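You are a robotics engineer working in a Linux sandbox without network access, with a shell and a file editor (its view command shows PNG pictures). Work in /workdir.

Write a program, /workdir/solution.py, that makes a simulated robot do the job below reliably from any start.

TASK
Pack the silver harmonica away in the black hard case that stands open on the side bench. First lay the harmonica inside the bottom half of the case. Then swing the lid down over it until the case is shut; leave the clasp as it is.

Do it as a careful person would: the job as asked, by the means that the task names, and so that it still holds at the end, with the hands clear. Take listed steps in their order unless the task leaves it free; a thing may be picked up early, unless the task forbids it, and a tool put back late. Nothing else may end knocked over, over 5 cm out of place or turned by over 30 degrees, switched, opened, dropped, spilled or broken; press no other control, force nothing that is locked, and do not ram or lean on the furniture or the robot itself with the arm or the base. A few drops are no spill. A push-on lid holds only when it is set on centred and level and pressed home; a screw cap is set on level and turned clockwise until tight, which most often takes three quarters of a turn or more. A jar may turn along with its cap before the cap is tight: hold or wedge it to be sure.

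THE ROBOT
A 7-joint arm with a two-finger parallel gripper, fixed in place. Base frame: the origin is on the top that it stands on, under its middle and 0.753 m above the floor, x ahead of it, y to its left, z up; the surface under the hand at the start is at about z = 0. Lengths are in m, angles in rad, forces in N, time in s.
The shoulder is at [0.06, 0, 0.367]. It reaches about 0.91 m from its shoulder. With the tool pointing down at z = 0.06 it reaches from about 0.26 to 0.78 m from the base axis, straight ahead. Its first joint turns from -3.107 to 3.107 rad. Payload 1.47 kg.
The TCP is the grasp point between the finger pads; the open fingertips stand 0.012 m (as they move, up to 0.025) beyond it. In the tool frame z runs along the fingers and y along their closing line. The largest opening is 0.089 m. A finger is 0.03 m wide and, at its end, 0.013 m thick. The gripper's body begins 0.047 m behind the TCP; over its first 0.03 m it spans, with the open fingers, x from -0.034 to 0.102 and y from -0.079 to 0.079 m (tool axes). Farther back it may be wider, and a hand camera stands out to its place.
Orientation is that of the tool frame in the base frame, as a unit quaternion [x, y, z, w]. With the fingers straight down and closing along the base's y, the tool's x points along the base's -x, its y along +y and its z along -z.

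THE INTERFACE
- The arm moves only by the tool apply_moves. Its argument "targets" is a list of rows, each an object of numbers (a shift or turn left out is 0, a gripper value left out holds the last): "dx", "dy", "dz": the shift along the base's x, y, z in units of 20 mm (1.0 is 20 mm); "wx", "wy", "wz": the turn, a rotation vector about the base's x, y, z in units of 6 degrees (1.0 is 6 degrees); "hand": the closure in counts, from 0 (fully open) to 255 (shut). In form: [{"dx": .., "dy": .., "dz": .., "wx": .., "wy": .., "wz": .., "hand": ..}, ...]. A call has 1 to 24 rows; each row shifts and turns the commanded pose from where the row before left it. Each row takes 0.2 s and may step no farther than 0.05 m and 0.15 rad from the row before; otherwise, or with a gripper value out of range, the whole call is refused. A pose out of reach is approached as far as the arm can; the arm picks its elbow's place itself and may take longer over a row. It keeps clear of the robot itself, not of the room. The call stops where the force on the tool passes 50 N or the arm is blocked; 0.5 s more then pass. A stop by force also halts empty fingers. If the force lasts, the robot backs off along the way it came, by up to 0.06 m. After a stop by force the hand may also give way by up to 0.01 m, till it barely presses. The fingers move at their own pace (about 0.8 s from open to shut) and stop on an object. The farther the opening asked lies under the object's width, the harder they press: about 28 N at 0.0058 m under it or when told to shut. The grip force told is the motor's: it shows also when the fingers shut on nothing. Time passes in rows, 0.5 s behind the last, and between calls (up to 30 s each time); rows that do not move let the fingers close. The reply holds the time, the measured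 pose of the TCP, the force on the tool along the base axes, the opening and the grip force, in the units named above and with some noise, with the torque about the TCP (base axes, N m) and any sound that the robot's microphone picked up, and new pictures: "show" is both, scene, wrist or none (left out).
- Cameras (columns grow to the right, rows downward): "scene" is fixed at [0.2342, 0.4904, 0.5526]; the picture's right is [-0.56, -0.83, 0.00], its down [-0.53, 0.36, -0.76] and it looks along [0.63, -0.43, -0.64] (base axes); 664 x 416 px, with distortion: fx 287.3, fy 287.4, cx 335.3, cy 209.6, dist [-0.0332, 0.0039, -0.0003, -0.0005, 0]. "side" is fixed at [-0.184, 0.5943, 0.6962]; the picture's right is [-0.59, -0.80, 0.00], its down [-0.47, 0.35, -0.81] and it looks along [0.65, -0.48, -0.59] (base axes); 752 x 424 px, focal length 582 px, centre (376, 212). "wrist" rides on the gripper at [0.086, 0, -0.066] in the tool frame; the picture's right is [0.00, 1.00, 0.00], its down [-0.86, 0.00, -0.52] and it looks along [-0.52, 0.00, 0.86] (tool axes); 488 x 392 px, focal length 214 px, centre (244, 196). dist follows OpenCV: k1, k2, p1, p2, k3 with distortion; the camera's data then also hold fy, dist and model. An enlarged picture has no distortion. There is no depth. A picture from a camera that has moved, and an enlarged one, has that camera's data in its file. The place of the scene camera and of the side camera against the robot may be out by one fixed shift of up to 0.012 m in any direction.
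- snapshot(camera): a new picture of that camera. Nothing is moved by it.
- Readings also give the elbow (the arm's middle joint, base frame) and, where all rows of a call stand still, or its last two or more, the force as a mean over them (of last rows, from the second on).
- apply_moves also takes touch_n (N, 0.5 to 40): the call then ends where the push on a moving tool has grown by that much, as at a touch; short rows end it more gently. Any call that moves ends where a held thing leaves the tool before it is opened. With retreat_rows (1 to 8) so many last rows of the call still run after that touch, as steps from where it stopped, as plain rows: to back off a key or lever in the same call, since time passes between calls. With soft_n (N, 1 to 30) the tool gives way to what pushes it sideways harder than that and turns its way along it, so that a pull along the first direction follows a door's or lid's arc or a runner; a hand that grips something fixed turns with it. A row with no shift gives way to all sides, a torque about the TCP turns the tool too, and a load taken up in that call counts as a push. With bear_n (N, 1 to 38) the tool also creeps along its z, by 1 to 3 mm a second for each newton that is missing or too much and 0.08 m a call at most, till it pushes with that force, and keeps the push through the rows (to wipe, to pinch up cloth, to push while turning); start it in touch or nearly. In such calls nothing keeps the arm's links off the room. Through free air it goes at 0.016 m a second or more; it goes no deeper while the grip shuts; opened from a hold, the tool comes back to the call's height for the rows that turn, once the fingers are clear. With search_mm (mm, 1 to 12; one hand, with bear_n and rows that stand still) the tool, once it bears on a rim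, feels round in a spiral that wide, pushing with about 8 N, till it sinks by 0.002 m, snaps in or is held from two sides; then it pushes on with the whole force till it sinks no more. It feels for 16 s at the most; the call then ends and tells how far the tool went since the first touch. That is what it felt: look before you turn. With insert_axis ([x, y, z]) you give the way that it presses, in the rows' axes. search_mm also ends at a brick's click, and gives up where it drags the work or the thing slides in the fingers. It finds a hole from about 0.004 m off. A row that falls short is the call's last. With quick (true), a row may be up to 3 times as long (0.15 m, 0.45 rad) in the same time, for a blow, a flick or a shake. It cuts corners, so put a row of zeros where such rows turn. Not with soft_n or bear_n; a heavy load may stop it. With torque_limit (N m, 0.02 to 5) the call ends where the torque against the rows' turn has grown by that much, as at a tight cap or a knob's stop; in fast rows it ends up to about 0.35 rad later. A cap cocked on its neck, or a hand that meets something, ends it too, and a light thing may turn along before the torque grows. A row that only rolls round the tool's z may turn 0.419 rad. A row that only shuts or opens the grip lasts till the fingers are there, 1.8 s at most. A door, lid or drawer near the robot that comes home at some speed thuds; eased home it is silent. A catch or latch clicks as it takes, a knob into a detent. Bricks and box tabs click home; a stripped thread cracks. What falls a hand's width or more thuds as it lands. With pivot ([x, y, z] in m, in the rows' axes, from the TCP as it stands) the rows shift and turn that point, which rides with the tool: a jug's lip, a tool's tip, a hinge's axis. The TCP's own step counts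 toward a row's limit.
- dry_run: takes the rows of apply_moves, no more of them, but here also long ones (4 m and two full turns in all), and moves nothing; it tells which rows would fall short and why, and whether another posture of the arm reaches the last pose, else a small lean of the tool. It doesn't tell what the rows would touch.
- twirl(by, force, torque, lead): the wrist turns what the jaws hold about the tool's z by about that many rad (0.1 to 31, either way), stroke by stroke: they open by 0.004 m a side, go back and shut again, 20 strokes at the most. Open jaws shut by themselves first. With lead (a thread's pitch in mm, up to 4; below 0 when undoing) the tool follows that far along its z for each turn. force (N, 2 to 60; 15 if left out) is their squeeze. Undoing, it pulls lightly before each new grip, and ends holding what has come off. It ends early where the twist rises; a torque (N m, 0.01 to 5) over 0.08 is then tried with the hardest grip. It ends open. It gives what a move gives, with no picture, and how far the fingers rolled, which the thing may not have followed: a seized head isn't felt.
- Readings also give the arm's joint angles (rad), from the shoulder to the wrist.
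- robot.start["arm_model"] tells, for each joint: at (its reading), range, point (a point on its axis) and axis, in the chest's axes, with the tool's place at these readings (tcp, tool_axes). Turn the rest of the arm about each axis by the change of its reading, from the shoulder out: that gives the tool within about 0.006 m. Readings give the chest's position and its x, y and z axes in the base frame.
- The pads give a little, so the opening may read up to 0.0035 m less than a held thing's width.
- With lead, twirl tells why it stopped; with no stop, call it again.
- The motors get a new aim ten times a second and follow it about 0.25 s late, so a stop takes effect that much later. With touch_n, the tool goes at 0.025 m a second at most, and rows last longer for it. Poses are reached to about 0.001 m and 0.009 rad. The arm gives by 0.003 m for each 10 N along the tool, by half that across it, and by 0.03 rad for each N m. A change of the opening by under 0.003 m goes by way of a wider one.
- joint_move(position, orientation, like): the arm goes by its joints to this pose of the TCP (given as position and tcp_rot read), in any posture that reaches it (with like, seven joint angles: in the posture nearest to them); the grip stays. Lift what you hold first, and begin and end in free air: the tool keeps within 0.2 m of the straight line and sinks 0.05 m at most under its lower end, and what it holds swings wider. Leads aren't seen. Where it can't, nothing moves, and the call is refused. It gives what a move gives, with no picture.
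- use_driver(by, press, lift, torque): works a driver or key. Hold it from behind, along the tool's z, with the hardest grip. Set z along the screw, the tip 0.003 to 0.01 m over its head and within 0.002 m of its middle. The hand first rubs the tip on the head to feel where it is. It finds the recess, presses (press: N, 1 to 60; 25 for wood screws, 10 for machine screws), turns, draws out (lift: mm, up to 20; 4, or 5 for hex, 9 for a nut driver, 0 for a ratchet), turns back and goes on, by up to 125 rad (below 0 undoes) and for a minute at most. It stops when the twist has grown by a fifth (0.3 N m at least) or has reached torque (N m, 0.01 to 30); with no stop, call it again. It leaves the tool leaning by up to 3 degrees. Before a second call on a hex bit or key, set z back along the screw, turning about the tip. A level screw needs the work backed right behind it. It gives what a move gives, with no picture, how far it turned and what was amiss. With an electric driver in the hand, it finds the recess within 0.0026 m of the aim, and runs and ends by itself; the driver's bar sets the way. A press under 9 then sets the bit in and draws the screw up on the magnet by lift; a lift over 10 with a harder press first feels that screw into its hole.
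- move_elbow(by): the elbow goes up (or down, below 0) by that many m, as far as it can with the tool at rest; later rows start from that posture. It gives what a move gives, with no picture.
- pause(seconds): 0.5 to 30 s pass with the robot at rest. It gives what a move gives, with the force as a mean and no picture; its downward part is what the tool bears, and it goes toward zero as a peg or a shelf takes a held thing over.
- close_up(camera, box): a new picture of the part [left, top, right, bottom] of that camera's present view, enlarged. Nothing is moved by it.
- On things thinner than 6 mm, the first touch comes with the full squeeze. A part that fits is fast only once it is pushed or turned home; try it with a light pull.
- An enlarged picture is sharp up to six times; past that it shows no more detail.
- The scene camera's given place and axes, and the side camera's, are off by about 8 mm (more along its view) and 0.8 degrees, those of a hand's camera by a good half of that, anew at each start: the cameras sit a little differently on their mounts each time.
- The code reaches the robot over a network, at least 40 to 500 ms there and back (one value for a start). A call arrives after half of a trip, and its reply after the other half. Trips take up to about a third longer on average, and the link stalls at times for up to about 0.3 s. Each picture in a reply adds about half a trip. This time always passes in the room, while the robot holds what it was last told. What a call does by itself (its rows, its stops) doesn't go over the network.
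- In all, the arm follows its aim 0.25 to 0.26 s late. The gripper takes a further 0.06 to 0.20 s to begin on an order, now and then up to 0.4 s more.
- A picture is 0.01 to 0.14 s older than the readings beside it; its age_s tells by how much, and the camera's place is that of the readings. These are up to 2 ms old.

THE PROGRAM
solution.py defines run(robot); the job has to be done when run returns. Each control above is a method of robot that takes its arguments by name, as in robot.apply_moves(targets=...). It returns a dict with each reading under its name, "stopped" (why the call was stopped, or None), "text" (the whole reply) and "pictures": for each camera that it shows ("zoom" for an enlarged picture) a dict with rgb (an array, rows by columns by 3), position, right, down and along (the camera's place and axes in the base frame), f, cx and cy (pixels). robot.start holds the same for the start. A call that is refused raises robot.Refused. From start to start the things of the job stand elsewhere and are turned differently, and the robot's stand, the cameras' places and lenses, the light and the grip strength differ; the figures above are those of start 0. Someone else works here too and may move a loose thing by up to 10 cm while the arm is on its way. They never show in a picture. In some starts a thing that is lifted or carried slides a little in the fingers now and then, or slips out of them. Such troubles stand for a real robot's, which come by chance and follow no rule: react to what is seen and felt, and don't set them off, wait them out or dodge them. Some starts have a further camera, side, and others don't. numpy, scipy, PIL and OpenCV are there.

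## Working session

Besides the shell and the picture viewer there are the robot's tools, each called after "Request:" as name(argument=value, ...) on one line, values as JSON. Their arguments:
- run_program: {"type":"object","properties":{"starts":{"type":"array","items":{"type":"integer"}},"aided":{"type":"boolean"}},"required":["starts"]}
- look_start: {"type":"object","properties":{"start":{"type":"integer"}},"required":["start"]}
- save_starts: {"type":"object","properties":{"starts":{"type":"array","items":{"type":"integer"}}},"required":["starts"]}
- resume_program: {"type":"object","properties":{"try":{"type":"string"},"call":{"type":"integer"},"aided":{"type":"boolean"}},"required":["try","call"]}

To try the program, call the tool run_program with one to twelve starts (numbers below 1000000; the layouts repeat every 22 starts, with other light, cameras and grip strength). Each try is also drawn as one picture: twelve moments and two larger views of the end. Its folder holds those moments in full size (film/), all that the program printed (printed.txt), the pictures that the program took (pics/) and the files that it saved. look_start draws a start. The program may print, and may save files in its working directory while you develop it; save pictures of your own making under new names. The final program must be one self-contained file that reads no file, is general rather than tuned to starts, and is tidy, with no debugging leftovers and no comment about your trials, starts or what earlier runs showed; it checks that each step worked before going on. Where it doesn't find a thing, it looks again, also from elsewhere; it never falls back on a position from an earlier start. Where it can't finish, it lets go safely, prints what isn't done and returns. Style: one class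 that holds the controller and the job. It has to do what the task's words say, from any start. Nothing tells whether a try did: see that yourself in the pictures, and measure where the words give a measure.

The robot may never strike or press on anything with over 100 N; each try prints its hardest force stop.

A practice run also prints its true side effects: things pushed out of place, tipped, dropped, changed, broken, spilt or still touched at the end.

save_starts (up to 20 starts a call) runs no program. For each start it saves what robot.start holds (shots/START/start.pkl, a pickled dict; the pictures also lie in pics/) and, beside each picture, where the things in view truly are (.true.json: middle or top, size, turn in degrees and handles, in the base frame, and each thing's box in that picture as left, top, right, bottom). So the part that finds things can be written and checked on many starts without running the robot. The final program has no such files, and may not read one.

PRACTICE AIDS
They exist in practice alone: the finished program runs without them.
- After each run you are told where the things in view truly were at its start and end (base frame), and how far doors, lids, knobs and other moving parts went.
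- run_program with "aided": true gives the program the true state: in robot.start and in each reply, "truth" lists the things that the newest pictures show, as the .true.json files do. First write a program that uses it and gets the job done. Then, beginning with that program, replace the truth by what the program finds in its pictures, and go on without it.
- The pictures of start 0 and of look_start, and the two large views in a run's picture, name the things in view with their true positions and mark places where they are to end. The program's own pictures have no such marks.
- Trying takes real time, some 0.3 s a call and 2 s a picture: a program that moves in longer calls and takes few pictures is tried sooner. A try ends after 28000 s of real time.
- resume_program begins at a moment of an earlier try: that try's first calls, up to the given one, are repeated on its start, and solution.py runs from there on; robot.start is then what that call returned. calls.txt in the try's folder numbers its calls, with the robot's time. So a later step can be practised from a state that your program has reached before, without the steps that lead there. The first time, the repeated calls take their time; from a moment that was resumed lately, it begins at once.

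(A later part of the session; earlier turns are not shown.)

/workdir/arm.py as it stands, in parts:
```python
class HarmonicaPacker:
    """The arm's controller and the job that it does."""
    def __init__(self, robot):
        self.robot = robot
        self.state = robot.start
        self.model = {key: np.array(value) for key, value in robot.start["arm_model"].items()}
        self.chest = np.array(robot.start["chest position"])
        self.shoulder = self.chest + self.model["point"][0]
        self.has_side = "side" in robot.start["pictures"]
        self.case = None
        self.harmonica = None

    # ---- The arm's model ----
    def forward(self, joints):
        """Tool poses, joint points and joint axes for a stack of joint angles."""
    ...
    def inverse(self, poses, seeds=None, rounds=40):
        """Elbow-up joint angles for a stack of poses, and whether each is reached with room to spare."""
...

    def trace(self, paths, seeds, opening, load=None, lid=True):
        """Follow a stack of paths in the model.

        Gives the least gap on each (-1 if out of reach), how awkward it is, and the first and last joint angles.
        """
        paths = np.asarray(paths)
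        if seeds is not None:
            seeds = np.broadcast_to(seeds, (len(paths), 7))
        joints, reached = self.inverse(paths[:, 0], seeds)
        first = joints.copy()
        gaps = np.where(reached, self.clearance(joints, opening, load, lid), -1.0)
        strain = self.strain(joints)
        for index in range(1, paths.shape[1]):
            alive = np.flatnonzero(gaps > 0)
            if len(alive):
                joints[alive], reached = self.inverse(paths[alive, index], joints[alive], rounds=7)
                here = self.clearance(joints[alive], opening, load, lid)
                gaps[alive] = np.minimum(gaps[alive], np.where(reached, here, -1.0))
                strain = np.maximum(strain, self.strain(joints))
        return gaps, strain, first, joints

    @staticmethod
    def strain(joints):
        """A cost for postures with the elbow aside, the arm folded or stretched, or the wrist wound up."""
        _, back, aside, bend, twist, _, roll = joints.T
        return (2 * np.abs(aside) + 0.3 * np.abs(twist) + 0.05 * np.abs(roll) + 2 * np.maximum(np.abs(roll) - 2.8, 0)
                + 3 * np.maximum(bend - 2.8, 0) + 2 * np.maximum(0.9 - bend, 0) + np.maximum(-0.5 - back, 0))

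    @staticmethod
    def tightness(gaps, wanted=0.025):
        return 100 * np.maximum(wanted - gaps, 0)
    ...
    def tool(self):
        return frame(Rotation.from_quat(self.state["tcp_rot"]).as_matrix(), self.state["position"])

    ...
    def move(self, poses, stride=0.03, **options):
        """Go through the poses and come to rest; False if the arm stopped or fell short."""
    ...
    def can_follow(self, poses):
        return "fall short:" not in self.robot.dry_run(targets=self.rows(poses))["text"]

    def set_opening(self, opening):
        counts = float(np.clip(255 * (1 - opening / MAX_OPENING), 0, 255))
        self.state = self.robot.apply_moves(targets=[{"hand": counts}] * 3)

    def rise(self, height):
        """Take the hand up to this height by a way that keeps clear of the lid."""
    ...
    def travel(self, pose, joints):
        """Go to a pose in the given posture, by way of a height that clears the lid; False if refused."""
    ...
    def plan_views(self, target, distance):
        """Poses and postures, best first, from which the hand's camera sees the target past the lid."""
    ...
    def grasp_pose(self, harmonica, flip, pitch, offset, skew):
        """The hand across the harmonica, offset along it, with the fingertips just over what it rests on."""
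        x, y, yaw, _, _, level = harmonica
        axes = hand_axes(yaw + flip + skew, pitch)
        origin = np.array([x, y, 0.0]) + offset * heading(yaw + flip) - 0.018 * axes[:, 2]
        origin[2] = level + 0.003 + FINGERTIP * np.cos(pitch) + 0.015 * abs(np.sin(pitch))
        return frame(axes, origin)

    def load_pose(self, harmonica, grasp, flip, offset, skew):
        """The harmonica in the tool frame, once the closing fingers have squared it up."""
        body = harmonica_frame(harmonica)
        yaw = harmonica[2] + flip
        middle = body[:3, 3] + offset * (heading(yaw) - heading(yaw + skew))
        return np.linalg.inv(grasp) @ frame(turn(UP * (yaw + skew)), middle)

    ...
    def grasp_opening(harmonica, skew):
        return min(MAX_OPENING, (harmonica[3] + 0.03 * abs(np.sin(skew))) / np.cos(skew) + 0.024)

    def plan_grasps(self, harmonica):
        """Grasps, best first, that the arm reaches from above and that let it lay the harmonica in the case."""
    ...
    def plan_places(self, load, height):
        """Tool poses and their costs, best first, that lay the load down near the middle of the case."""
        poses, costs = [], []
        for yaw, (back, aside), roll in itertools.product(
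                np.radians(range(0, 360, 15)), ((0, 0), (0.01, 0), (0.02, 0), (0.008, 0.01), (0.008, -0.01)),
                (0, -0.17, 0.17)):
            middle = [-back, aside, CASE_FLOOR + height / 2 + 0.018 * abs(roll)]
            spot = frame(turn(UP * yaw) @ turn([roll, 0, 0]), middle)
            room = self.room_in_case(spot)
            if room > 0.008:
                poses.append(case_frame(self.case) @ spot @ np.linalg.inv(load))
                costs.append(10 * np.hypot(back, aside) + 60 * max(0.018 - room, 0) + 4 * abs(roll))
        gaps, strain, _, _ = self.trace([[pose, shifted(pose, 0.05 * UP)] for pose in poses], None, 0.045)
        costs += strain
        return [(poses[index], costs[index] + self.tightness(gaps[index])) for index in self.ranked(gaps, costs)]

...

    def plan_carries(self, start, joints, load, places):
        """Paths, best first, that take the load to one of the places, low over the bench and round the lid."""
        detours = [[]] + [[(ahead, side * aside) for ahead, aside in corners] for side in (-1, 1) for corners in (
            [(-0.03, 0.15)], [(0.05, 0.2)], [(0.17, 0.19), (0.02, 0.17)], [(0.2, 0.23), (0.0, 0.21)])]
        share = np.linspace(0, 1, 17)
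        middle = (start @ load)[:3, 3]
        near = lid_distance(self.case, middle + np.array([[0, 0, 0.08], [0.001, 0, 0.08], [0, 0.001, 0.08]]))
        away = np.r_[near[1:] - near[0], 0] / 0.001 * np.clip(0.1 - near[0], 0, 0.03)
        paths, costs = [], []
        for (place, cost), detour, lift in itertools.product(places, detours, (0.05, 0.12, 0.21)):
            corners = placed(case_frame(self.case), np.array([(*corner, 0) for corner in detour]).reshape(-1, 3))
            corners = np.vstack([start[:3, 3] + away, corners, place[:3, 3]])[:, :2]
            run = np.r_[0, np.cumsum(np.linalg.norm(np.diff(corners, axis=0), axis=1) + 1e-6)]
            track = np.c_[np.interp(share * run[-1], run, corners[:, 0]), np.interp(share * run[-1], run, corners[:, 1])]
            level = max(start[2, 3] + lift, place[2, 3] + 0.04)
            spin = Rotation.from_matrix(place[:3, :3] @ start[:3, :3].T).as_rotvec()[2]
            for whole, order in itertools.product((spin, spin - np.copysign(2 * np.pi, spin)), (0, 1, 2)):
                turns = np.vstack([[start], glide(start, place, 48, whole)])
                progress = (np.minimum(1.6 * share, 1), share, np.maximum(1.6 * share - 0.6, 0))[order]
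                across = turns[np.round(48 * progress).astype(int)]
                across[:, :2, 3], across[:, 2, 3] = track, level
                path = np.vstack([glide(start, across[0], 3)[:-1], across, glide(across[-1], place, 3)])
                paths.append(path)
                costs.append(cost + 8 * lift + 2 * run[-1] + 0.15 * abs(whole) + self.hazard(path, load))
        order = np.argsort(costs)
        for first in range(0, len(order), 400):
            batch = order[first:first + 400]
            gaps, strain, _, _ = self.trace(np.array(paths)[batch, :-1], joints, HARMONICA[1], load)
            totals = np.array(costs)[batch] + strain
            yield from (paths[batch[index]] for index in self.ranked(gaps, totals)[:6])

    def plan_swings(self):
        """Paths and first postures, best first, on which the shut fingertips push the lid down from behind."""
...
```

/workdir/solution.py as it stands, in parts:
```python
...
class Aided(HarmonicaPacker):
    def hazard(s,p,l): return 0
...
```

View /workdir/pics/m1.png

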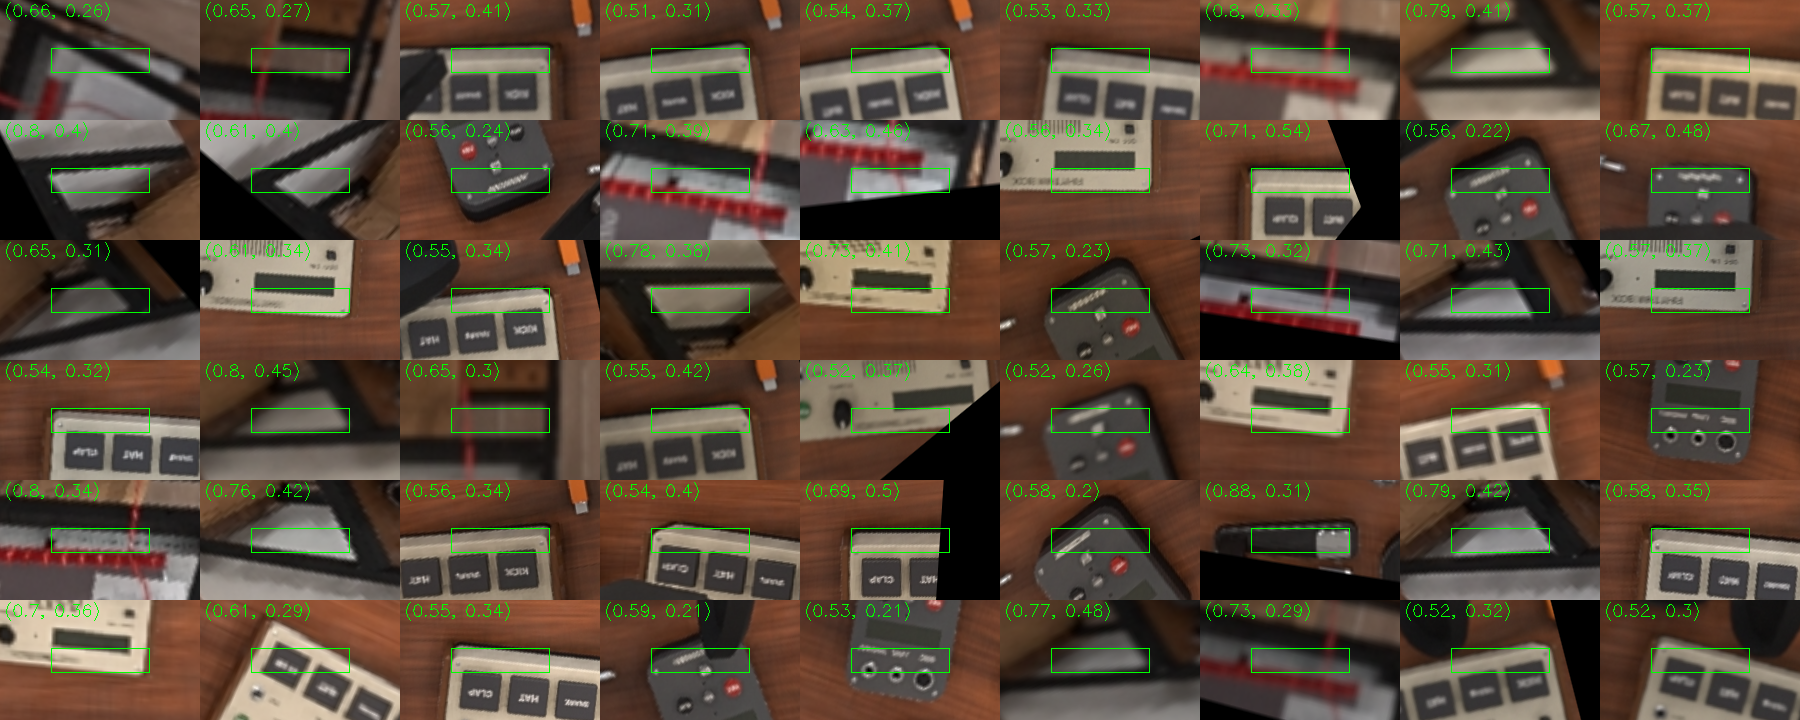

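```bash
cd /workdir && mkdir -p old && cp head.py arm.py job.py eye.py see.py old/ && cat > head.py <<'E'
"""Lay the harmonica in the open hard case and swing the lid shut."""
import itertools

import cv2
import numpy as np
from scipy import ndimage, optimize
from scipy.spatial.transform import Rotation

UP = np.array([0.0, 0.0, 1.0])

# The things of the job (m). A case is (x, y, heading of the hinge, lid angle);
# a harmonica is (x, y, heading, width, height, level that it rests on).
HARMONICA = (0.102, 0.028, 0.021)
CASE_HALF = (0.081, 0.073)
CASE_RIM = 0.020
CASE_FLOOR = 0.0065
CASE_SHUT = 0.040
HINGE = 0.083
LID_DEPTH = 0.028
CLUTTER = 0.05

# The robot: its plate (middle, half size), the foot of the post on it, and in the tool frame
# the hand as balls (x, y, z, radius), its camera, and the outline of an open finger as that camera sees it.
PLATE = (np.array([0.0, 0.04, 0.085]), np.array([0.135, 0.172, 0.015]))
POST = np.array([-0.1, 0.175, 0.1])
HAND_BALLS = np.array(
    [(0, side * y, z, r) for side in (-1, 1)
     for y, z, r in ((0.072, -0.068, 0.018), (0.05, -0.05, 0.017), (0.02, -0.078, 0.037), (0.018, -0.12, 0.04))]
    + [(0, 0, -0.165, 0.055), (0, 0, -0.21, 0.052), (0, 0, -0.26, 0.055),
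       (-0.038, 0, -0.09, 0.022), (-0.038, 0, -0.112, 0.022), (0.093, 0, -0.078, 0.024), (0.062, 0, -0.107, 0.016)])
CAMERA = np.array([0.086, 0.0, -0.066])
CAMERA_AIM = np.array([-0.33, 0.0, 0.944])
FINGER_EDGE = np.array([(-0.0145, 0.0445, -0.025), (-0.0145, 0.0445, 0.011), (0.0145, 0.0445, 0.011),
                        (0.0145, 0.0516, 0.011), (0.0145, 0.0535, -0.025)])
MAX_OPENING = 0.089
FINGERTIP = 0.025
END_GRIP = 0.04
REACH = 1.05

# The map of the bench: the x (and y) of its cells.
MAP = np.arange(-1.2, 1.2, 0.005)


# ---- Geometry ----

def heading(angle):
    return np.array([np.cos(angle), np.sin(angle), 0.0])


def wrap(angle):
    return (angle + np.pi) % (2 * np.pi) - np.pi


def turn(vector):
    return Rotation.from_rotvec(vector).as_matrix()


def frame(axes, origin):
    pose = np.eye(4)
    pose[:3, :3], pose[:3, 3] = axes, origin
    return pose


def shifted(pose, shift):
    return frame(pose[:3, :3], pose[:3, 3] + shift)


def placed(pose, points):
    """Points of a frame (or of a stack of frames) in the base frame."""
    return points @ np.swapaxes(pose[..., :3, :3], -1, -2) + pose[..., None, :3, 3]


def block(*sides):
    """The points of a lattice, from its values along each axis."""
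    return np.stack(np.meshgrid(*sides, indexing="ij"), -1).reshape(-1, len(sides))


def hand_axes(yaw, pitch=0.0):
    """Fingers down with the camera side toward yaw; pitch swings the fingers toward that side."""
    return turn(UP * yaw) @ turn([0, -pitch, 0]) @ np.diag([1.0, -1.0, -1.0])


def glide(start, end, steps, spin=0.0):
    """Even steps from one pose to another; spin is the turn about the vertical, which may exceed a half turn."""
    rest = Rotation.from_matrix(turn(-UP * spin) @ end[:3, :3] @ start[:3, :3].T).as_rotvec()
    share = np.arange(1, steps + 1)[:, None] / steps
    poses = np.tile(np.eye(4), (steps, 1, 1))
    poses[:, :3, :3] = turn(share * UP * spin) @ turn(share * rest) @ start[:3, :3]
    poses[:, :3, 3] = start[:3, 3] + share * (end[:3, 3] - start[:3, 3])
    return poses


def box_distance(points, middle, half):
    out = np.abs(points - middle) - half
    return np.linalg.norm(np.maximum(out, 0), axis=-1) + np.minimum(out.max(axis=-1), 0)


def case_frame(case):
    """Origin under the middle of the bottom half, x toward the hinge."""
    return frame(turn(UP * case[2]), [case[0], case[1], 0.0])


def lid_frame(case):
    """Origin on the hinge; the lid lies along -x and bulges along z."""
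    return case_frame(case) @ frame(turn([0, case[3], 0]), [HINGE, 0.0, CASE_RIM])


def rim_distance(case, points):
    """About how far points lie outside the outline of the bottom half, seen from above."""
    local = placed(np.linalg.inv(case_frame(case)), points)[..., :2]
    return (np.cbrt((np.abs(local / CASE_HALF) ** 3).sum(-1)) - 1) * CASE_HALF[1]


def lid_distance(case, points):
    """About how far points lie outside the lid."""
    along, aside, deep = np.moveaxis(placed(np.linalg.inv(lid_frame(case)), points), -1, 0)
    width = CASE_HALF[1] + 0.003
    across = np.cbrt(np.abs((along + HINGE) * width / HINGE) ** 3 + np.abs(aside) ** 3)
    return box_distance(np.stack([across, deep], -1), [0.0, LID_DEPTH / 2], [width, LID_DEPTH / 2])


def shell(rings):
    """Points on one half of the case, from the scale and the height of its rings."""
    around = np.array([heading(angle)[:2] for angle in np.linspace(0, 2 * np.pi, 28, endpoint=False)])
    outline = np.sign(around) * np.abs(around) ** (2 / 3) * CASE_HALF
    return np.vstack([np.c_[scale * outline, np.full(len(outline), height)] for scale, height in rings])


TRAY = shell([(0.97, 0.002), (1.0, 0.012), (1.0, CASE_RIM)])
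LID = shell([(1.0, 0.0), (0.97, 0.012), (0.77, 0.021), (0.35, 0.026)]) * [0.97, 1.01, 1] - [HINGE, 0, 0]
CORNERS = block(*[(-0.5, 0.5)] * 3) * HARMONICA


def harmonica_frame(harmonica):
    x, y, yaw, _, height, level = harmonica
    return frame(turn(UP * yaw), [x, y, level + height / 2])


def room_in_case(case, body):
    """The least gap between the inside of the case's wall and a harmonica with this frame."""
    return -rim_distance(case, placed(body, CORNERS)).max() - 0.005


def resting_level(case, harmonica):
    """The level of the underside of a harmonica that lies in the case, leans on its rim, or lies on the bench."""
    body = harmonica_frame(harmonica)
    if room_in_case(case, body) > -0.004:
        return CASE_FLOOR
    underside = placed(body, block(np.linspace(-0.048, 0.048, 9), (-0.01, 0.01), [0]))
    return 0.75 * CASE_RIM if rim_distance(case, underside).min() < -0.003 else 0.0


def on_map(layer, points):
    return ndimage.map_coordinates(layer, np.moveaxis(points[..., :2] - MAP[0], -1, 0) / (MAP[1] - MAP[0]),
                                   order=1, mode="nearest")


def depth_within(region):
    """How far each cell of the map lies inside a region; below zero outside it."""
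    return (ndimage.distance_transform_edt(region) - ndimage.distance_transform_edt(~region)) * (MAP[1] - MAP[0])


E
cat > eye.py <<'E'
# ---- Pictures ----

def project(picture, points):
    """Pixels (column, row) of points in the base frame."""
    rays = (points - picture["position"]) @ np.array([picture["right"], picture["down"], picture["along"]]).T
    x, y = np.moveaxis(rays[..., :2] / np.maximum(rays[..., 2:], 0.005), -1, 0)
    if picture.get("dist") is not None:
        k1, k2, p1, p2, k3 = picture["dist"]
        square = np.minimum(x * x + y * y, 4.0)
        gain = 1 + square * (k1 + square * (k2 + square * k3)) + 2 * (p1 * y + p2 * x)
        x, y = x * gain + p2 * square, y * gain + p1 * square
    pixels = np.stack([x * picture["f"] + picture["cx"], y * picture.get("fy", picture["f"]) + picture["cy"]], -1)
    return np.clip(pixels - 0.5, -3000, 3000).astype(np.float32)


def sample(picture, layer, points):
    """A layer of a picture at a table of points; zero outside the picture."""
    return cv2.remap(layer, project(picture, points), None, cv2.INTER_LINEAR)


def paint(canvas, pixels, value):
    """Fill the convex hull of the pixels."""
    hull = cv2.convexHull(pixels.astype(np.float32))
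    cv2.fillConvexPoly(canvas, np.round(16 * hull).astype(np.int32), value, shift=4)


def bench_colour(picture):
    """The colour of the wooden bench, which is the largest warmly coloured thing in view."""
    pixels = cv2.blur(picture["rgb"].astype(np.float32), (5, 5))[::3, ::3].reshape(-1, 3) + 1
    warmth = pixels[:, 0] / (pixels[:, 1] + 2)
    return np.median(pixels[warmth >= min(1.4, np.quantile(warmth, 0.95))], axis=0)


def make_view(picture, blockers, bench):
    """A picture with the layers that the finders work on.

    clear: 1 where no blocker (a convex cloud of points) hides the room; black: from -1 to 1, and 0 where hidden;
    grey: 0 for the bench's hue and about 1 for none; light: the log of the brightness against the bench's.
    """
    clear = np.ones(picture["rgb"].shape[:2], np.float32)
    for cloud in blockers:
        ahead = cloud[(cloud - picture["position"]) @ picture["along"] > 0.02]
        if len(ahead):
            paint(clear, project(picture, ahead), 0.0)
    rgb = cv2.GaussianBlur(picture["rgb"].astype(np.float32), (0, 0), 0.6)
    glow = np.maximum(rgb @ [3, -2, 0], rgb[..., 1]) / (bench @ [3, -2, 0])
    tones = np.log((rgb + 5) / (bench + 5))
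    layers = {"clear": clear, "black": clear * np.clip((0.32 - glow) / 0.12, -1, 1),
              "grey": tones @ [-2, 1, 1], "light": tones[..., 1]}
    return dict(picture, **{name: layer.astype(np.float32) for name, layer in layers.items()})


def polish(score, start, steps):
    """Climb to the nearest peak of a score, and give it with its height; values with a step of zero stay."""
    free = np.diag(steps)[np.flatnonzero(steps)]
    simplex = np.vstack([np.zeros(len(free)), np.eye(len(free))]) - 0.25
    best = optimize.minimize(lambda change: -score(start + change @ free), simplex[0], method="Nelder-Mead",
                             options={"initial_simplex": simplex, "xatol": 0.03, "fatol": np.inf})
    return start + best.x @ free, -best.fun


def lens_shift(pictures, tool):
    """How far the hand's camera sits from its given place (tool axes), from the outline of the open fingers.

    The pictures show the fingers against different backgrounds; the last was taken with the tool at the given pose.
    """
    light = np.max([picture["rgb"][..., 0] / bench_colour(picture)[0] for picture in pictures], axis=0)
    edges = np.hypot(*np.gradient(cv2.GaussianBlur(np.clip(light, 0.55, 0.9).astype(np.float32), (0, 0), 1.5)))
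    outline = np.vstack([np.linspace(a, b, 10)[1:-1] for a, b in zip(FINGER_EDGE, FINGER_EDGE[1:])])
    outline = np.vstack([outline, outline * [1, -1, 1]])

    def match(shifts):
        return 10 * sample(pictures[-1], edges, placed(tool, outline - shifts[:, None])).mean(1)

    shifts = block(*[np.arange(-0.015, 0.016, 0.0015)] * 3)
    shift, quality = polish(lambda trial: match(trial[None])[0], shifts[match(shifts).argmax()], (0.001,) * 3)
    return shift if quality > 0.45 else np.zeros(3)


def case_match(view, case, margin=0.0, layer="black"):
    """The sum of a layer within the case's outline, as a share of its size; black in a margin counts against it."""
    distance = (np.r_[case[:2], 0.03] - view["position"]) @ view["along"]
    if distance < 0.05:
        return 0.0
    scale = view["f"] / distance
    band = int(margin * scale)
    halves = [project(view, placed(case_frame(case), TRAY)), project(view, placed(lid_frame(case), LID))]
    low = np.maximum(np.vstack(halves).min(0).astype(int) - band - 1, 0)
    high = np.maximum(np.vstack(halves).max(0).astype(int) + band + 2, 0)
    patch = view[layer][low[1]:high[1], low[0]:high[0]]
    if not patch.size:
        return 0.0
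    inside = np.zeros(patch.shape, np.uint8)
    for half in halves:
        paint(inside, half - low, 1)
    total = patch[inside > 0].sum()
    if band:
        total -= np.maximum(patch[cv2.dilate(inside, np.ones((2 * band + 1,) * 2, np.uint8)) > inside], 0).sum()
    return total / (0.03 * scale ** 2)


def fit_case(views, case, steps=(0.01, 0.01, 0.12, 0.0), margin=0.0):
    return polish(lambda trial: sum(case_match(view, trial, margin) for view in views), case, steps)


def case_agreement(views, case):
    """How black the part of the case's outline that the views show is, from -1 to 1."""
    shown = sum(case_match(view, case, layer="clear") for view in views)
    return sum(case_match(view, case) for view in views) / max(shown, 0.1)


def search_case(views, middle, reach, lid):
    """The case within reach of the middle that best explains the black in the views, and its score."""
    spots = block(*[np.arange(-reach, reach, 0.02)] * 2, [0])
    spots = spots[np.linalg.norm(spots, axis=1) < reach] + np.r_[middle, 0]
    inside = spots[:, None] + block((-0.04, 0, 0.04), (-0.04, 0, 0.04), [CASE_RIM])
    blackness = sum(sample(view, view["black"], inside).mean(1) for view in views)
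    trials = [np.array([*spots[index, :2], yaw, lid])
              for index in np.argsort(-blackness)[:40] for yaw in np.radians(range(0, 360, 20))]
    scores = [sum(case_match(view, trial, 0.015) for view in views) for trial in trials]
    fits = [fit_case(views, trials[index], margin=0.015) for index in np.argsort(scores)[-3:]]
    return max(fits, key=lambda fit: fit[1])


def camera_shift(view, case):
    """The shift of a fixed camera's given place that makes it show the case where it is known to be."""
    def match(shift):
        return case_match(dict(view, position=view["position"] + shift), case) - 100 * shift @ shift

    across = np.array([view["right"], view["down"]])
    return polish(lambda shift: match(shift @ across), np.zeros(2), (0.01, 0.01))[0] @ across


def harmonica_match(view, harmonica):
    """How well a grey plate with an edge all round shows at the harmonica's top, from 0 to 1."""
    top = shifted(harmonica_frame(harmonica), (harmonica[4] / 2 - 0.002) * UP)
    half = np.array([HARMONICA[0] - 0.004, harmonica[3] - 0.003, 0]) / 2
    run = np.linspace(-0.9, 0.9, 12)
    sides = half * [block(run, [-1], [0]), block(run, [1], [0]), block([-1], 0.7 * run, [0]), block([1], 0.7 * run, [0])]
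    step = max(0.002, 1.3 * np.linalg.norm(top[:3, 3] - view["position"]) / view["f"])
    outward = step * np.array([[0, -1, 0], [0, 1, 0], [-1, 0, 0], [1, 0, 0]])[:, None]
    face = half * block(run, (-0.6, -0.2, 0.2, 0.6), [0]).reshape(4, -1, 3)
    points = placed(top, np.vstack([sides - outward, sides + outward, face]))
    clear, grey, light = (sample(view, view[name], points).reshape(3, 4, -1) for name in ("clear", "grey", "light"))
    greyer = np.maximum(np.minimum(grey[0], 1.2) - grey[1], 0)
    lighter = np.maximum(light[0] - light[1], 0.5 * (light[1] - light[0]))
    edges = np.where(clear[0] * clear[1] > 0.9, np.tanh(2 * np.hypot(greyer, lighter)), 0.3).mean(1)
    silver = np.clip(np.minimum(grey[2] - 0.2, 1.9 - grey[2]) / 0.35, 0, 1)
    return np.prod(edges ** [0.3, 0.3, 0.2, 0.2]) * np.where(clear[2] > 0.9, silver, 0.6).mean()


def fit_harmonica(view, harmonica):
    return polish(lambda trial: harmonica_match(view, trial), harmonica, (0.004, 0.004, 0.07, 0, 0, 0))


def silver_bars(view, middle, reach):
    """The bright grey bars of the harmonica's size that a view shows within reach of the middle."""
    cell = 0.003
    run = np.arange(-reach, reach, cell)
    table = block(middle[0] + run, middle[1] + run, [HARMONICA[2]]).reshape(len(run), -1, 3)
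    silver = view["clear"] * np.clip(view["grey"] / 0.8, 0, 1) * np.clip((view["light"] + 0.7) / 1.8, 0, 1.2)
    silver = sample(view, silver, table)
    near = block(*[cell * np.arange(-22, 23)] * 2, [0]).reshape(45, 45, 3)
    yaws = np.radians(range(0, 180, 10))
    answers = []
    for yaw in yaws:
        along, across = near @ heading(yaw), near @ heading(yaw + np.pi / 2)
        beyond = np.abs(along) - HARMONICA[0] / 2, np.abs(across) - HARMONICA[1] / 2
        parts = [np.maximum(*beyond) < -0.002]
        parts += [(beyond[0] < 0) & (np.abs(side * across - HARMONICA[1] / 2 - 0.008) < 0.005) for side in (-1, 1)]
        parts += [(beyond[1] < 0) & (np.abs(side * along - HARMONICA[0] / 2 - 0.008) < 0.005) for side in (-1, 1)]
        inner, *outer = (cv2.filter2D(silver, -1, part / part.sum()) for part in parts)
        answers.append((inner - (np.mean(outer, axis=0) + np.max(outer, axis=0)) / 2) * (inner > 0.42))
    best = np.max(answers, axis=0) * (np.linalg.norm(table, axis=-1) < REACH)
    peaks = np.argwhere((best == ndimage.maximum_filter(best, 13)) & (best > 0.08))
    return [np.array([*table[peak][:2], yaws[np.argmax([answer[peak] for answer in answers])], *HARMONICA[1:], 0.0])
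            for peak in sorted(map(tuple, peaks), key=lambda peak: -best[peak])[:14]]


E
python3 - <<'E'
s=open('/workdir/arm.py').read()
s=s.replace('''        self.has_side = "side" in robot.start["pictures"]
        self.case = None
        self.harmonica = None
''','''        self.shifts = {camera: np.zeros(3) for camera in robot.start["pictures"]}
        self.case = None
        self.harmonica = None
        self.bare = np.zeros((len(MAP), len(MAP)), bool)
        self.from_edge = self.from_clutter = np.ones(self.bare.shape)
''')
s=s.replace('''    def trace(self, paths''','''    def crowding(self, tools, opening, load=None):
        """A cost for the hand, the fingertips or the load coming near the case's wall or the things on the bench."""
        balls = [HAND_BALLS, block((-0.012, 0.012), (-opening / 2 - 0.004, opening / 2 + 0.004), [0.02], [0.004])]
        if load is not None:
            balls.append(np.c_[placed(load, CORNERS), np.zeros(len(CORNERS))])
        balls = np.vstack(balls)
        centres = placed(tools, balls[:, :3])
        gaps = np.maximum(on_map(self.from_clutter, centres), centres[..., 2] - CLUTTER)
        if self.case is not None:
            wall = np.abs(rim_distance(self.case, centres) + 0.002) - 0.004
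            gaps = np.minimum(gaps, np.maximum(wall, centres[..., 2] - CASE_RIM))
        return 200 * np.maximum(0.005 - (gaps - balls[:, 3]).min(1), 0)

    def trace(self, paths''')
s=s.replace('''        strain = self.strain(joints)
        for index''','''        strain = self.strain(joints)
        crowding = self.crowding(paths.reshape(-1, 4, 4), opening, load).reshape(len(paths), -1).max(1)
        for index''')
s=s.replace("return gaps, strain, first, joints","return gaps, strain + crowding, first, joints")
s=s.replace('''            spot = frame(turn(UP * yaw) @ turn([roll, 0, 0]), middle)
            room = self.room_in_case(spot)
            if room > 0.008:
                poses.append(case_frame(self.case) @ spot @ np.linalg.inv(load))
''','''            spot = case_frame(self.case) @ frame(turn(UP * yaw) @ turn([roll, 0, 0]), middle)
            room = room_in_case(self.case, spot)
            if room > 0.008:
                poses.append(spot @ np.linalg.inv(load))
''')
a=s.index("    @staticmethod\n    def room_in_case");b=s.index("    def plan_carries")
s=s[:a]+'''    def hazard(self, track):
        """A cost for carrying along a track from which a slip would land on other things or off the bench."""
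        risk = (np.clip(1 - on_map(self.from_clutter, track) / 0.05, 0, 1)
                + 4 * np.clip(1 - on_map(self.from_edge, track) / 0.07, 0, 1) ** 2)
        return 15 * risk[1:] @ np.linalg.norm(np.diff(track[:, :2], axis=0), axis=1)

'''+s[b:]
s=s.replace("level = max(start[2, 3] + lift, place[2, 3] + 0.04)","level = max(start[2, 3] - middle[2] + HARMONICA[2] / 2 + lift, place[2, 3] + 0.04)")
s=s.replace("self.hazard(path, load))","self.hazard((across @ load)[:, :3, 3]))")
open('/workdir/arm.py','w').write(s)
E
cat > see.py <<'E'
    # ---- Looking ----

    def blockers(self, load=None):
        """The robot and what it holds, as convex clouds of points."""
        joints = self.forward(self.joints[None])[1][0]
        wrist, palm, mount, lens = placed(self.tool, np.array([-0.2 * UP, -0.1 * UP, [0.03, 0, -0.12], [0.1, 0, -0.08]]))
        limbs = [(self.shoulder - 0.26 * UP, self.shoulder, 0.06), (joints[1], joints[3], 0.07),
                 (joints[3], joints[5], 0.07), (joints[5], wrist, 0.06), (wrist, palm, 0.05), (mount, lens, 0.025),
                 (POST, POST + UP, 0.035)]
        ball = block(*[(-1, -0.4, 0.4, 1)] * 3)
        ball /= np.linalg.norm(ball, axis=1, keepdims=True)
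        clouds = [np.vstack(np.linspace(a, b, 8)[:, None] + radius * ball) for a, b, radius in limbs]
        half = self.state["grip_width"] / 2
        hand = [block(np.linspace(-0.055, 0.036, 8), (-0.06, 0.06), (-0.12, -0.044))]
        for side in (-1, 1):
            finger = block((-0.018, 0.018), side * (half + np.array([-0.004, 0.014])), (-0.03, 0.028 - 0.25 * half))
            hand += [finger, np.vstack([finger[::2], block((-0.022, 0.022), (side * 0.02, side * 0.09), [-0.07])])]
        if load is not None:
            hand.append(placed(load, 1.2 * CORNERS))
        plate = PLATE[0] + (PLATE[1] + 0.004) * block(*[(-1, 0, 1)] * 3)
        return clouds + [placed(self.tool, part) for part in hand] + [plate]

    def view_of(self, camera, picture, load=None, bench=None):
        """A picture taken in the arm's present pose, with its camera's place put right and its layers added."""
        shift = self.tool[:3, :3] @ self.shifts[camera] if camera == "wrist" else self.shifts[camera]
        bench = bench_colour(picture) if bench is None else bench
        return make_view(dict(picture, position=picture["position"] + shift), self.blockers(load), bench)

    def look(self, camera, load=None):
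        return self.view_of(camera, self.robot.snapshot(camera=camera)["pictures"][camera], load)

    def look_closer(self, view, harmonica):
        """An enlarged view from the hand's camera of a place in its present view."""
        pixels = project(view, np.r_[harmonica[:2], 0] + block((-0.08, 0.08), (-0.08, 0.08), [0.02]))
        box = np.clip([pixels.min(0), pixels.max(0)], 0, view["clear"].shape[::-1]).astype(int).ravel().tolist()
        picture = self.robot.close_up(camera="wrist", box=box)["pictures"]["zoom"]
        return self.view_of("wrist", picture, bench=bench_colour(view))

    def go_overhead(self, azimuth, radius):
        """Take the hand's camera high over the bench, looking down; False if the arm does not get there."""
        axes = hand_axes(azimuth, 0.7)
        eye = self.shoulder * [1, 1, 0] + radius * heading(azimuth) + min(0.6, 1.15 - radius) * UP
        pose = frame(axes, eye - axes @ CAMERA)
        return self.travel(pose, self.inverse(pose[None])[0][0])

    def vantage_points(self, target, distance):
        """Take the hand to one place after another from which its camera sees the target."""
        visited = []
        for pose, posture in self.plan_views(target, distance):
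            eye = placed(pose, CAMERA[None])[0]
            if all(np.linalg.norm(eye - other) > 0.1 for other in visited) and self.travel(pose, posture):
                visited.append(eye)
                yield
                if len(visited) == 3:
                    return

    def azimuth(self, point):
        return np.arctan2(point[1] - self.shoulder[1], point[0] - self.shoulder[0])

    def note_bench(self, view):
        """Add the bare wood that a view from above shows to the map of the bench."""
        cells = block(MAP, MAP, [0]).reshape(len(MAP), -1, 3)
        wood = view["clear"] * (np.abs(view["grey"]) < 0.45)
        below = np.linalg.norm(cells[..., :2] - view["position"][:2], axis=-1) < 1.2 * view["position"][2]
        self.bare |= ndimage.binary_opening(below & (sample(view, wood, cells) > 0.5))

    def map_bench(self):
        """Work out how far each place is from the bench's edge, and from the things that are no part of the job."""
        cells = block(MAP, MAP, [0]).reshape(len(MAP), -1, 3)
        body = placed(np.linalg.inv(harmonica_frame(self.harmonica)), cells)
        ours = (box_distance(body[..., :2], 0.0, np.array(HARMONICA[:2]) / 2) < 0.012) | (
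            rim_distance(self.case, cells) < 0.015) | (lid_distance(self.case, cells + 0.08 * UP) < 0.015)
        patches = ndimage.label(ndimage.binary_opening(self.bare, iterations=2))[0]
        wood = patches == np.argmax(np.bincount(patches.ravel())[1:]) + 1
        bench = np.zeros(wood.shape, np.uint8)
        paint(bench, np.argwhere(wood | (rim_distance(self.case, cells) < -0.02))[:, ::-1], 1)
        clutter = ndimage.binary_opening((bench > 0) & ~self.bare & ~ours, iterations=2)
        self.from_edge, self.from_clutter = depth_within(bench > 0), depth_within(~clutter)

    def find_case(self):
        """Find the case, measure it from close by, and set the cameras' places right."""
        views = {camera: self.view_of(camera, picture) for camera, picture in self.robot.start["pictures"].items()}
        case, score = search_case(list(views.values()), np.zeros(2), 0.8, np.pi / 2)
        for azimuth in (0.0, 0.9, -0.9, 1.8, -1.8):
            if score < 0.35 and self.go_overhead(azimuth, 0.3):
                views = {camera: self.look(camera) for camera in self.shifts}
                case, score = search_case(list(views.values()), np.zeros(2), 0.8, np.pi / 2)
        if score < 0.35:
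            raise RuntimeError("the case was not found")
        self.case = case
        self.set_opening(MAX_OPENING)
        pictures = [views["wrist"]]
        if self.go_overhead(self.azimuth(case), 0.5):
            pictures.append(self.look("wrist"))
            self.note_bench(pictures[-1])
        for _ in self.vantage_points(np.r_[case[:2], 0.03], 0.4):
            picture = self.robot.snapshot(camera="wrist")["pictures"]["wrist"]
            self.shifts["wrist"] = lens_shift(pictures + [picture], self.tool)
            view = self.view_of("wrist", picture)
            if self.follow_case([view], lid_step=0.1):
                break
        else:
            raise RuntimeError("the case was not found")
        self.note_bench(view)
        for camera in set(self.shifts) - {"wrist"}:
            self.shifts[camera] = camera_shift(self.look(camera), self.case)
        return pictures[-1]

    def follow_case(self, views, lid_step=0.0):
        """Fit the case to new views, searching round its place if it has been moved; False if they do not show it."""
        steps = (0.006, 0.006, 0.06, lid_step)
        case, score = fit_case(views, self.case, steps)
        if case_agreement(views, case) < 0.75:
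            other = fit_case(views, search_case(views, self.case[:2], 0.14, self.case[3])[0], steps)
            case = other[0] if other[1] > score + 0.05 else case
        if case_agreement(views, case) < 0.5:
            return False
        self.case = case
        return True

    def case_has_moved(self, load=None):
        """Look with all cameras whether the case is still where it was; if not, take its new place."""
        before = self.case
        self.follow_case([self.look(camera, load) for camera in self.shifts])
        if np.linalg.norm(self.case[:2] - before[:2]) < 0.012 and abs(wrap(self.case[2] - before[2])) < 0.15:
            self.case = before
        return self.case is not before

    def sight_harmonica(self, view, middle, reach):
        """The harmonicas that a view seems to show round the middle, with their scores, best first."""
        fits = []
        for bar in silver_bars(view, middle, reach):
            bar[5] = resting_level(self.case, bar)
            fits.append(fit_harmonica(view, bar))
        return sorted(fits, key=lambda fit: -fit[1])

    def inspect(self, place):
        """Look for the harmonica round a place, from up to three sides; True if it is found."""
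        by_case = np.linalg.norm(place - self.case[:2]) < 0.12
        for _ in self.vantage_points(np.r_[place, 0.02], 0.4 if by_case else 0.3):
            view = self.look("wrist")
            self.note_bench(view)
            if by_case:
                self.follow_case([view], lid_step=0.1)
            for harmonica, score in self.sight_harmonica(view, place, 0.22)[:1]:
                if score > 0.6:
                    harmonica, score = fit_harmonica(self.look_closer(view, harmonica), harmonica)
                if score > 0.75:
                    self.harmonica = harmonica
                    self.map_bench()
                    return True
        return False

    def find_harmonica(self, overview=None):
        """Find the harmonica: round the place where it should be, else from high above, from several places."""
        if overview is not None:
            places = [bar[:2] for bar, score in self.sight_harmonica(overview, overview["position"], 0.7) if score > 0.84]
        else:
            places = [self.harmonica[:2]]
        if places and self.inspect(places[0]):
            return
        for swing, radius in ((0.0, 0.65), (0.3, 0.5), (-0.3, 0.5), (0.0, 0.35), (0.3, 0.7), (-0.2, 0.7)):
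            if self.go_overhead(self.azimuth(self.case) + swing, radius):
                view = self.look("wrist")
                self.note_bench(view)
                for bar, score in self.sight_harmonica(view, view["position"], 0.7)[:3]:
                    if score > 0.6 and fit_harmonica(self.look_closer(view, bar), bar)[1] > 0.75 and self.inspect(bar[:2]):
                        return
        raise RuntimeError("the harmonica was not found")

    def watch_harmonica(self):
        """Measure the harmonica again on the way down to it; False if it is no longer there."""
        harmonica, score = fit_harmonica(self.look("wrist"), self.harmonica)
        if score < 0.65 or np.linalg.norm(harmonica[:2] - self.harmonica[:2]) > 0.015:
            return False
        self.harmonica = harmonica
        return True

E
cat > job.py <<'E'
    # ---- The job ----

    def holding(self):
        return 0.015 < self.state["grip_width"] < 0.036 and self.state["finger_force"] > 5

    def pick(self):
        """Grip the harmonica and give its frame in the tool's; None where it has to be looked for again."""
        for choice, top, posture in self.plan_grasps(self.harmonica):
            flip, _, offset, skew = choice
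            grasp = self.grasp_pose(self.harmonica, *choice)
            load = self.load_pose(self.harmonica, grasp, flip, offset, skew)
            joints = self.trace([glide(top, grasp, 8)], posture, 0.0)[3][0]
            if abs(offset) < END_GRIP:
                places = self.plan_places(load, self.harmonica[4])[:8]
                if next(self.plan_carries(grasp, joints, load, places), None) is None:
                    continue
            if self.travel(top, posture) and self.can_follow([grasp]):
                break
        else:
            raise RuntimeError("no grasp of the harmonica is within reach")
        self.set_opening(self.grasp_opening(self.harmonica, skew))
        for height in (0.13, 0.04):
            if not (self.move([shifted(grasp, height * UP)]) and self.watch_harmonica()):
                return None
            grasp = self.grasp_pose(self.harmonica, *choice)
        self.move([shifted(grasp, 0.03 * UP)])
        if not self.move([grasp], stride=0.005, touch_n=5):
            if self.tool[2, 3] > grasp[2, 3] + 0.006:
                return None
            self.move([shifted(self.tool, 0.002 * UP)])
        self.set_opening(0.0)
        if not self.holding():
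            return None
        if abs(offset) > END_GRIP:
            inward = -0.06 * heading(self.azimuth(self.harmonica))
            self.move([shifted(self.tool, inward)], stride=0.004, touch_n=12)
            return None
        return self.load_pose(self.harmonica, self.tool, flip, offset, skew)

    def carry(self, load):
        """Take the harmonica to just over the case and give the pose to lay it down in; None if that fails."""
        for _ in range(3):
            places = self.plan_places(load, self.harmonica[4])[:8]
            carries = self.plan_carries(self.tool, self.joints, load, places)
            path = next((path for path in carries if self.can_follow(path)), None)
            if path is None:
                return None
            for part in (path[:11], path[11:-3]):
                arrived = self.move(part, stride=0.02)
                self.harmonica[:2] = (self.tool @ load)[:2, 3]
                if not self.holding():
                    return None
                if self.case_has_moved(load) or not arrived:
                    break
            else:
                return path[-1]
        return None

    def lay_down(self, place):
        """Lower the harmonica till it touches the floor of the case."""
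        if self.move([shifted(place, 0.02 * UP)], stride=0.01, touch_n=4):
            self.move([shifted(place, -0.006 * UP)], stride=0.002, touch_n=3)

    def let_go(self):
        """Open the fingers and lift them clear."""
        self.set_opening(max(0.045, self.state["grip_width"]))
        self.move([shifted(self.tool, 0.05 * UP)], stride=0.015)

    def set_down(self):
        """Lower what the fingers hold till it rests on something."""
        if self.holding():
            self.move([shifted(self.tool, (0.02 - self.tool[2, 3]) * UP)], stride=0.005, touch_n=3)

    def stow_harmonica(self, overview):
        """Lay the harmonica in the case, and see that it lies there."""
        self.find_harmonica(overview)
        for _ in range(14):
            if resting_level(self.case, self.harmonica) == CASE_FLOOR:
                return
            load = self.pick()
            place = None if load is None else self.carry(load)
            if place is None:
                self.set_down()
            else:
                self.lay_down(place)
            self.let_go()
            self.find_harmonica()
        raise RuntimeError("the harmonica could not be laid in the case")

    def swing_lid(self):
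        """Push the lid down from behind and ease it home; True if the fingertips then bore on a shut lid."""
        self.set_opening(0.0)
        for path, posture in self.plan_swings():
            if self.travel(path[0], posture) and self.can_follow(path[1:]):
                break
        else:
            raise RuntimeError("the back of the lid is out of reach")
        if self.case_has_moved() or not self.move(path[1:4], stride=0.005, touch_n=4) or self.case_has_moved():
            return False
        if self.move(path[4:-1], stride=0.01):
            self.move(path[-1:], stride=0.0008, touch_n=4)
        height = placed(self.tool, FINGERTIP * UP[None])[0, 2] - 0.013 * np.linalg.norm(self.tool[:2, 2])
        self.move([shifted(self.tool, 0.04 * UP)], stride=0.015)
        return abs(height - CASE_SHUT) < 0.005

    def measure_lid(self):
        """Look at the case from above and with the fixed cameras, and take the lid's angle."""
        for _ in self.vantage_points(np.r_[self.case[:2], 0.03], 0.4):
            views = [self.look(camera) for camera in self.shifts]
            trials = [np.r_[self.case[:3], angle] for angle in np.radians(range(0, 111, 10))]
            self.case = max(trials, key=lambda trial: sum(case_match(view, trial) for view in views))
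            if self.follow_case(views, lid_step=0.1):
                return
        raise RuntimeError("the case is no longer in sight")

    def shut_lid(self):
        """Swing the lid down, and check by touch and by sight that it is shut."""
        for _ in range(4):
            felt_shut = self.swing_lid()
            self.measure_lid()
            if felt_shut and self.case[3] < 0.12:
                return
        raise RuntimeError("the lid could not be shut")

    def pack(self):
        to_do = "the harmonica is not in the case, and the lid is not shut"
        try:
            self.stow_harmonica(self.find_case())
            to_do = "the lid is not shut"
            self.shut_lid()
            print("The harmonica is in the case, and the lid is shut.")
        except (RuntimeError, self.robot.Refused) as trouble:
            print(f"Not done: {to_do} ({trouble}).")
            if self.holding():
                self.set_down()
                self.let_go()
        self.rise(0.27)


E
cat > tail.py <<'E'
def run(robot):
    HarmonicaPacker(robot).pack()
E
cat > dev.py <<'E'
import pickle,time
_f=open('trace.txt','w',buffering=1)
def tp(*a): print(*a,file=_f)
LOG=[]
class Spy:
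    def __init__(s,r):
        s.r=r;s.start=r.start;s.Refused=r.Refused;s.n=0;s.tag='start';s.last=r.start;s.P=None
        if NO_SIDE: s.start=dict(r.start,pictures={k:v for k,v in r.start['pictures'].items() if k!='side'})
        s.note('start',r.start,{})
    def note(s,name,st,k):
        if 'position' in st: s.last=st
        if st.get('pictures'):
            P=s.P
            LOG.append(dict(tag=s.tag,n=s.n,call=name,pictures={c:{} for c in st['pictures']},state={a:s.last[a] for a in('position','tcp_rot','joint angles','grip_width')},
               case=None if P is None or P.case is None else P.case.copy(),harm=None if P is None or P.harmonica is None else P.harmonica.copy(),shifts=None if P is None else dict(P.shifts)))
        if name in('close_up','snapshot'): tp(s.n,'  pic',name,k.get('camera'));return
        if name=='dry_run':
            if 'fall short:' in st['text']: tp(s.n,'  dry',st['text'][:150])
            return
        extra=[l[:70] for l in st['text'].split('\n') if l.startswith(('heard','stopped','out of'))]
        tp(s.n,s.tag,name[:5],'t%.0f'%st['clock'],st['position'],'F',st['contact_force'],'w',st['grip_width'],np.round(st['joint angles'],1).tolist(),*extra)
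    def __getattr__(s,name):
        def f(**k):
            s.n+=1
            try: st=getattr(s.r,name)(**k)
            except s.Refused as e: tp(s.n,name,'REFUSED',e);raise
            s.note(name,st,k);return st
        return f
def _show(v):
    if isinstance(v,np.ndarray): return 'pose' if v.ndim==2 else str(v.round(4).tolist())
    if isinstance(v,dict): return 'view'
    if isinstance(v,(list,tuple)): return '('+', '.join(_show(a) for a in v[:3])+')'
    if isinstance(v,(float,np.floating)): return '%.3f'%v
    return str(v)
def _wrap(name):
    g=getattr(HarmonicaPacker,name)
    def f(s,*a,**k):
        old=s.robot.tag;s.robot.tag=name
        try: r=g(s,*a,**k)
        finally: s.robot.tag=old
        tp('>>',name,_show(r),'C',_show(s.case),'H',_show(s.harmonica))
        if name in('find_case','carry'): LOG.append(dict(tag='map',pictures={},bare=np.packbits(s.bare),edge=s.from_edge.astype(np.float16),clutter=s.from_clutter.astype(np.float16)));tp('>> shifts',{c:_show(v) for c,v in s.shifts.items()})
        return r
    setattr(HarmonicaPacker,name,f)
for _n in 'find_case follow_case case_has_moved sight_harmonica inspect watch_harmonica pick carry lay_down swing_lid measure_lid nudge'.split():
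    if hasattr(HarmonicaPacker,_n): _wrap(_n)
_fh=fit_harmonica
def fit_harmonica(v,h,*a,**k):
    r=_fh(v,h,*a,**k)
    if r[1]>.6 or _spy.tag!='sight_harmonica': tp('   fit',_spy.tag,_show(r))
    return r
_ca=case_agreement
def case_agreement(v,c):
    r=_ca(v,c);tp('   agree %.2f'%r,_show(c));return r
def run(robot):
    global _spy
    _spy=Spy(robot);P=HarmonicaPacker(_spy);_spy.P=P
    try: P.pack()
    finally: pickle.dump(LOG,open('log.pkl','wb'))
NO_SIDE=False
E
cat > build.sh <<'E'
#!/bin/bash
# usage: build.sh final|dev [noside]
cd /workdir
(cat head.py eye.py arm.py; echo; cat see.py job.py) > core.py
if [ "$1" = final ]; then cat core.py tail.py > solution.py; else cat core.py dev.py > solution.py; [ "$2" = noside ] && echo "NO_SIDE=True" >> solution.py; fi
python3 -m py_compile solution.py && wc -l solution.py
E
chmod +x build.sh; ./build.sh dev
```

```text
1053 solution.py
```

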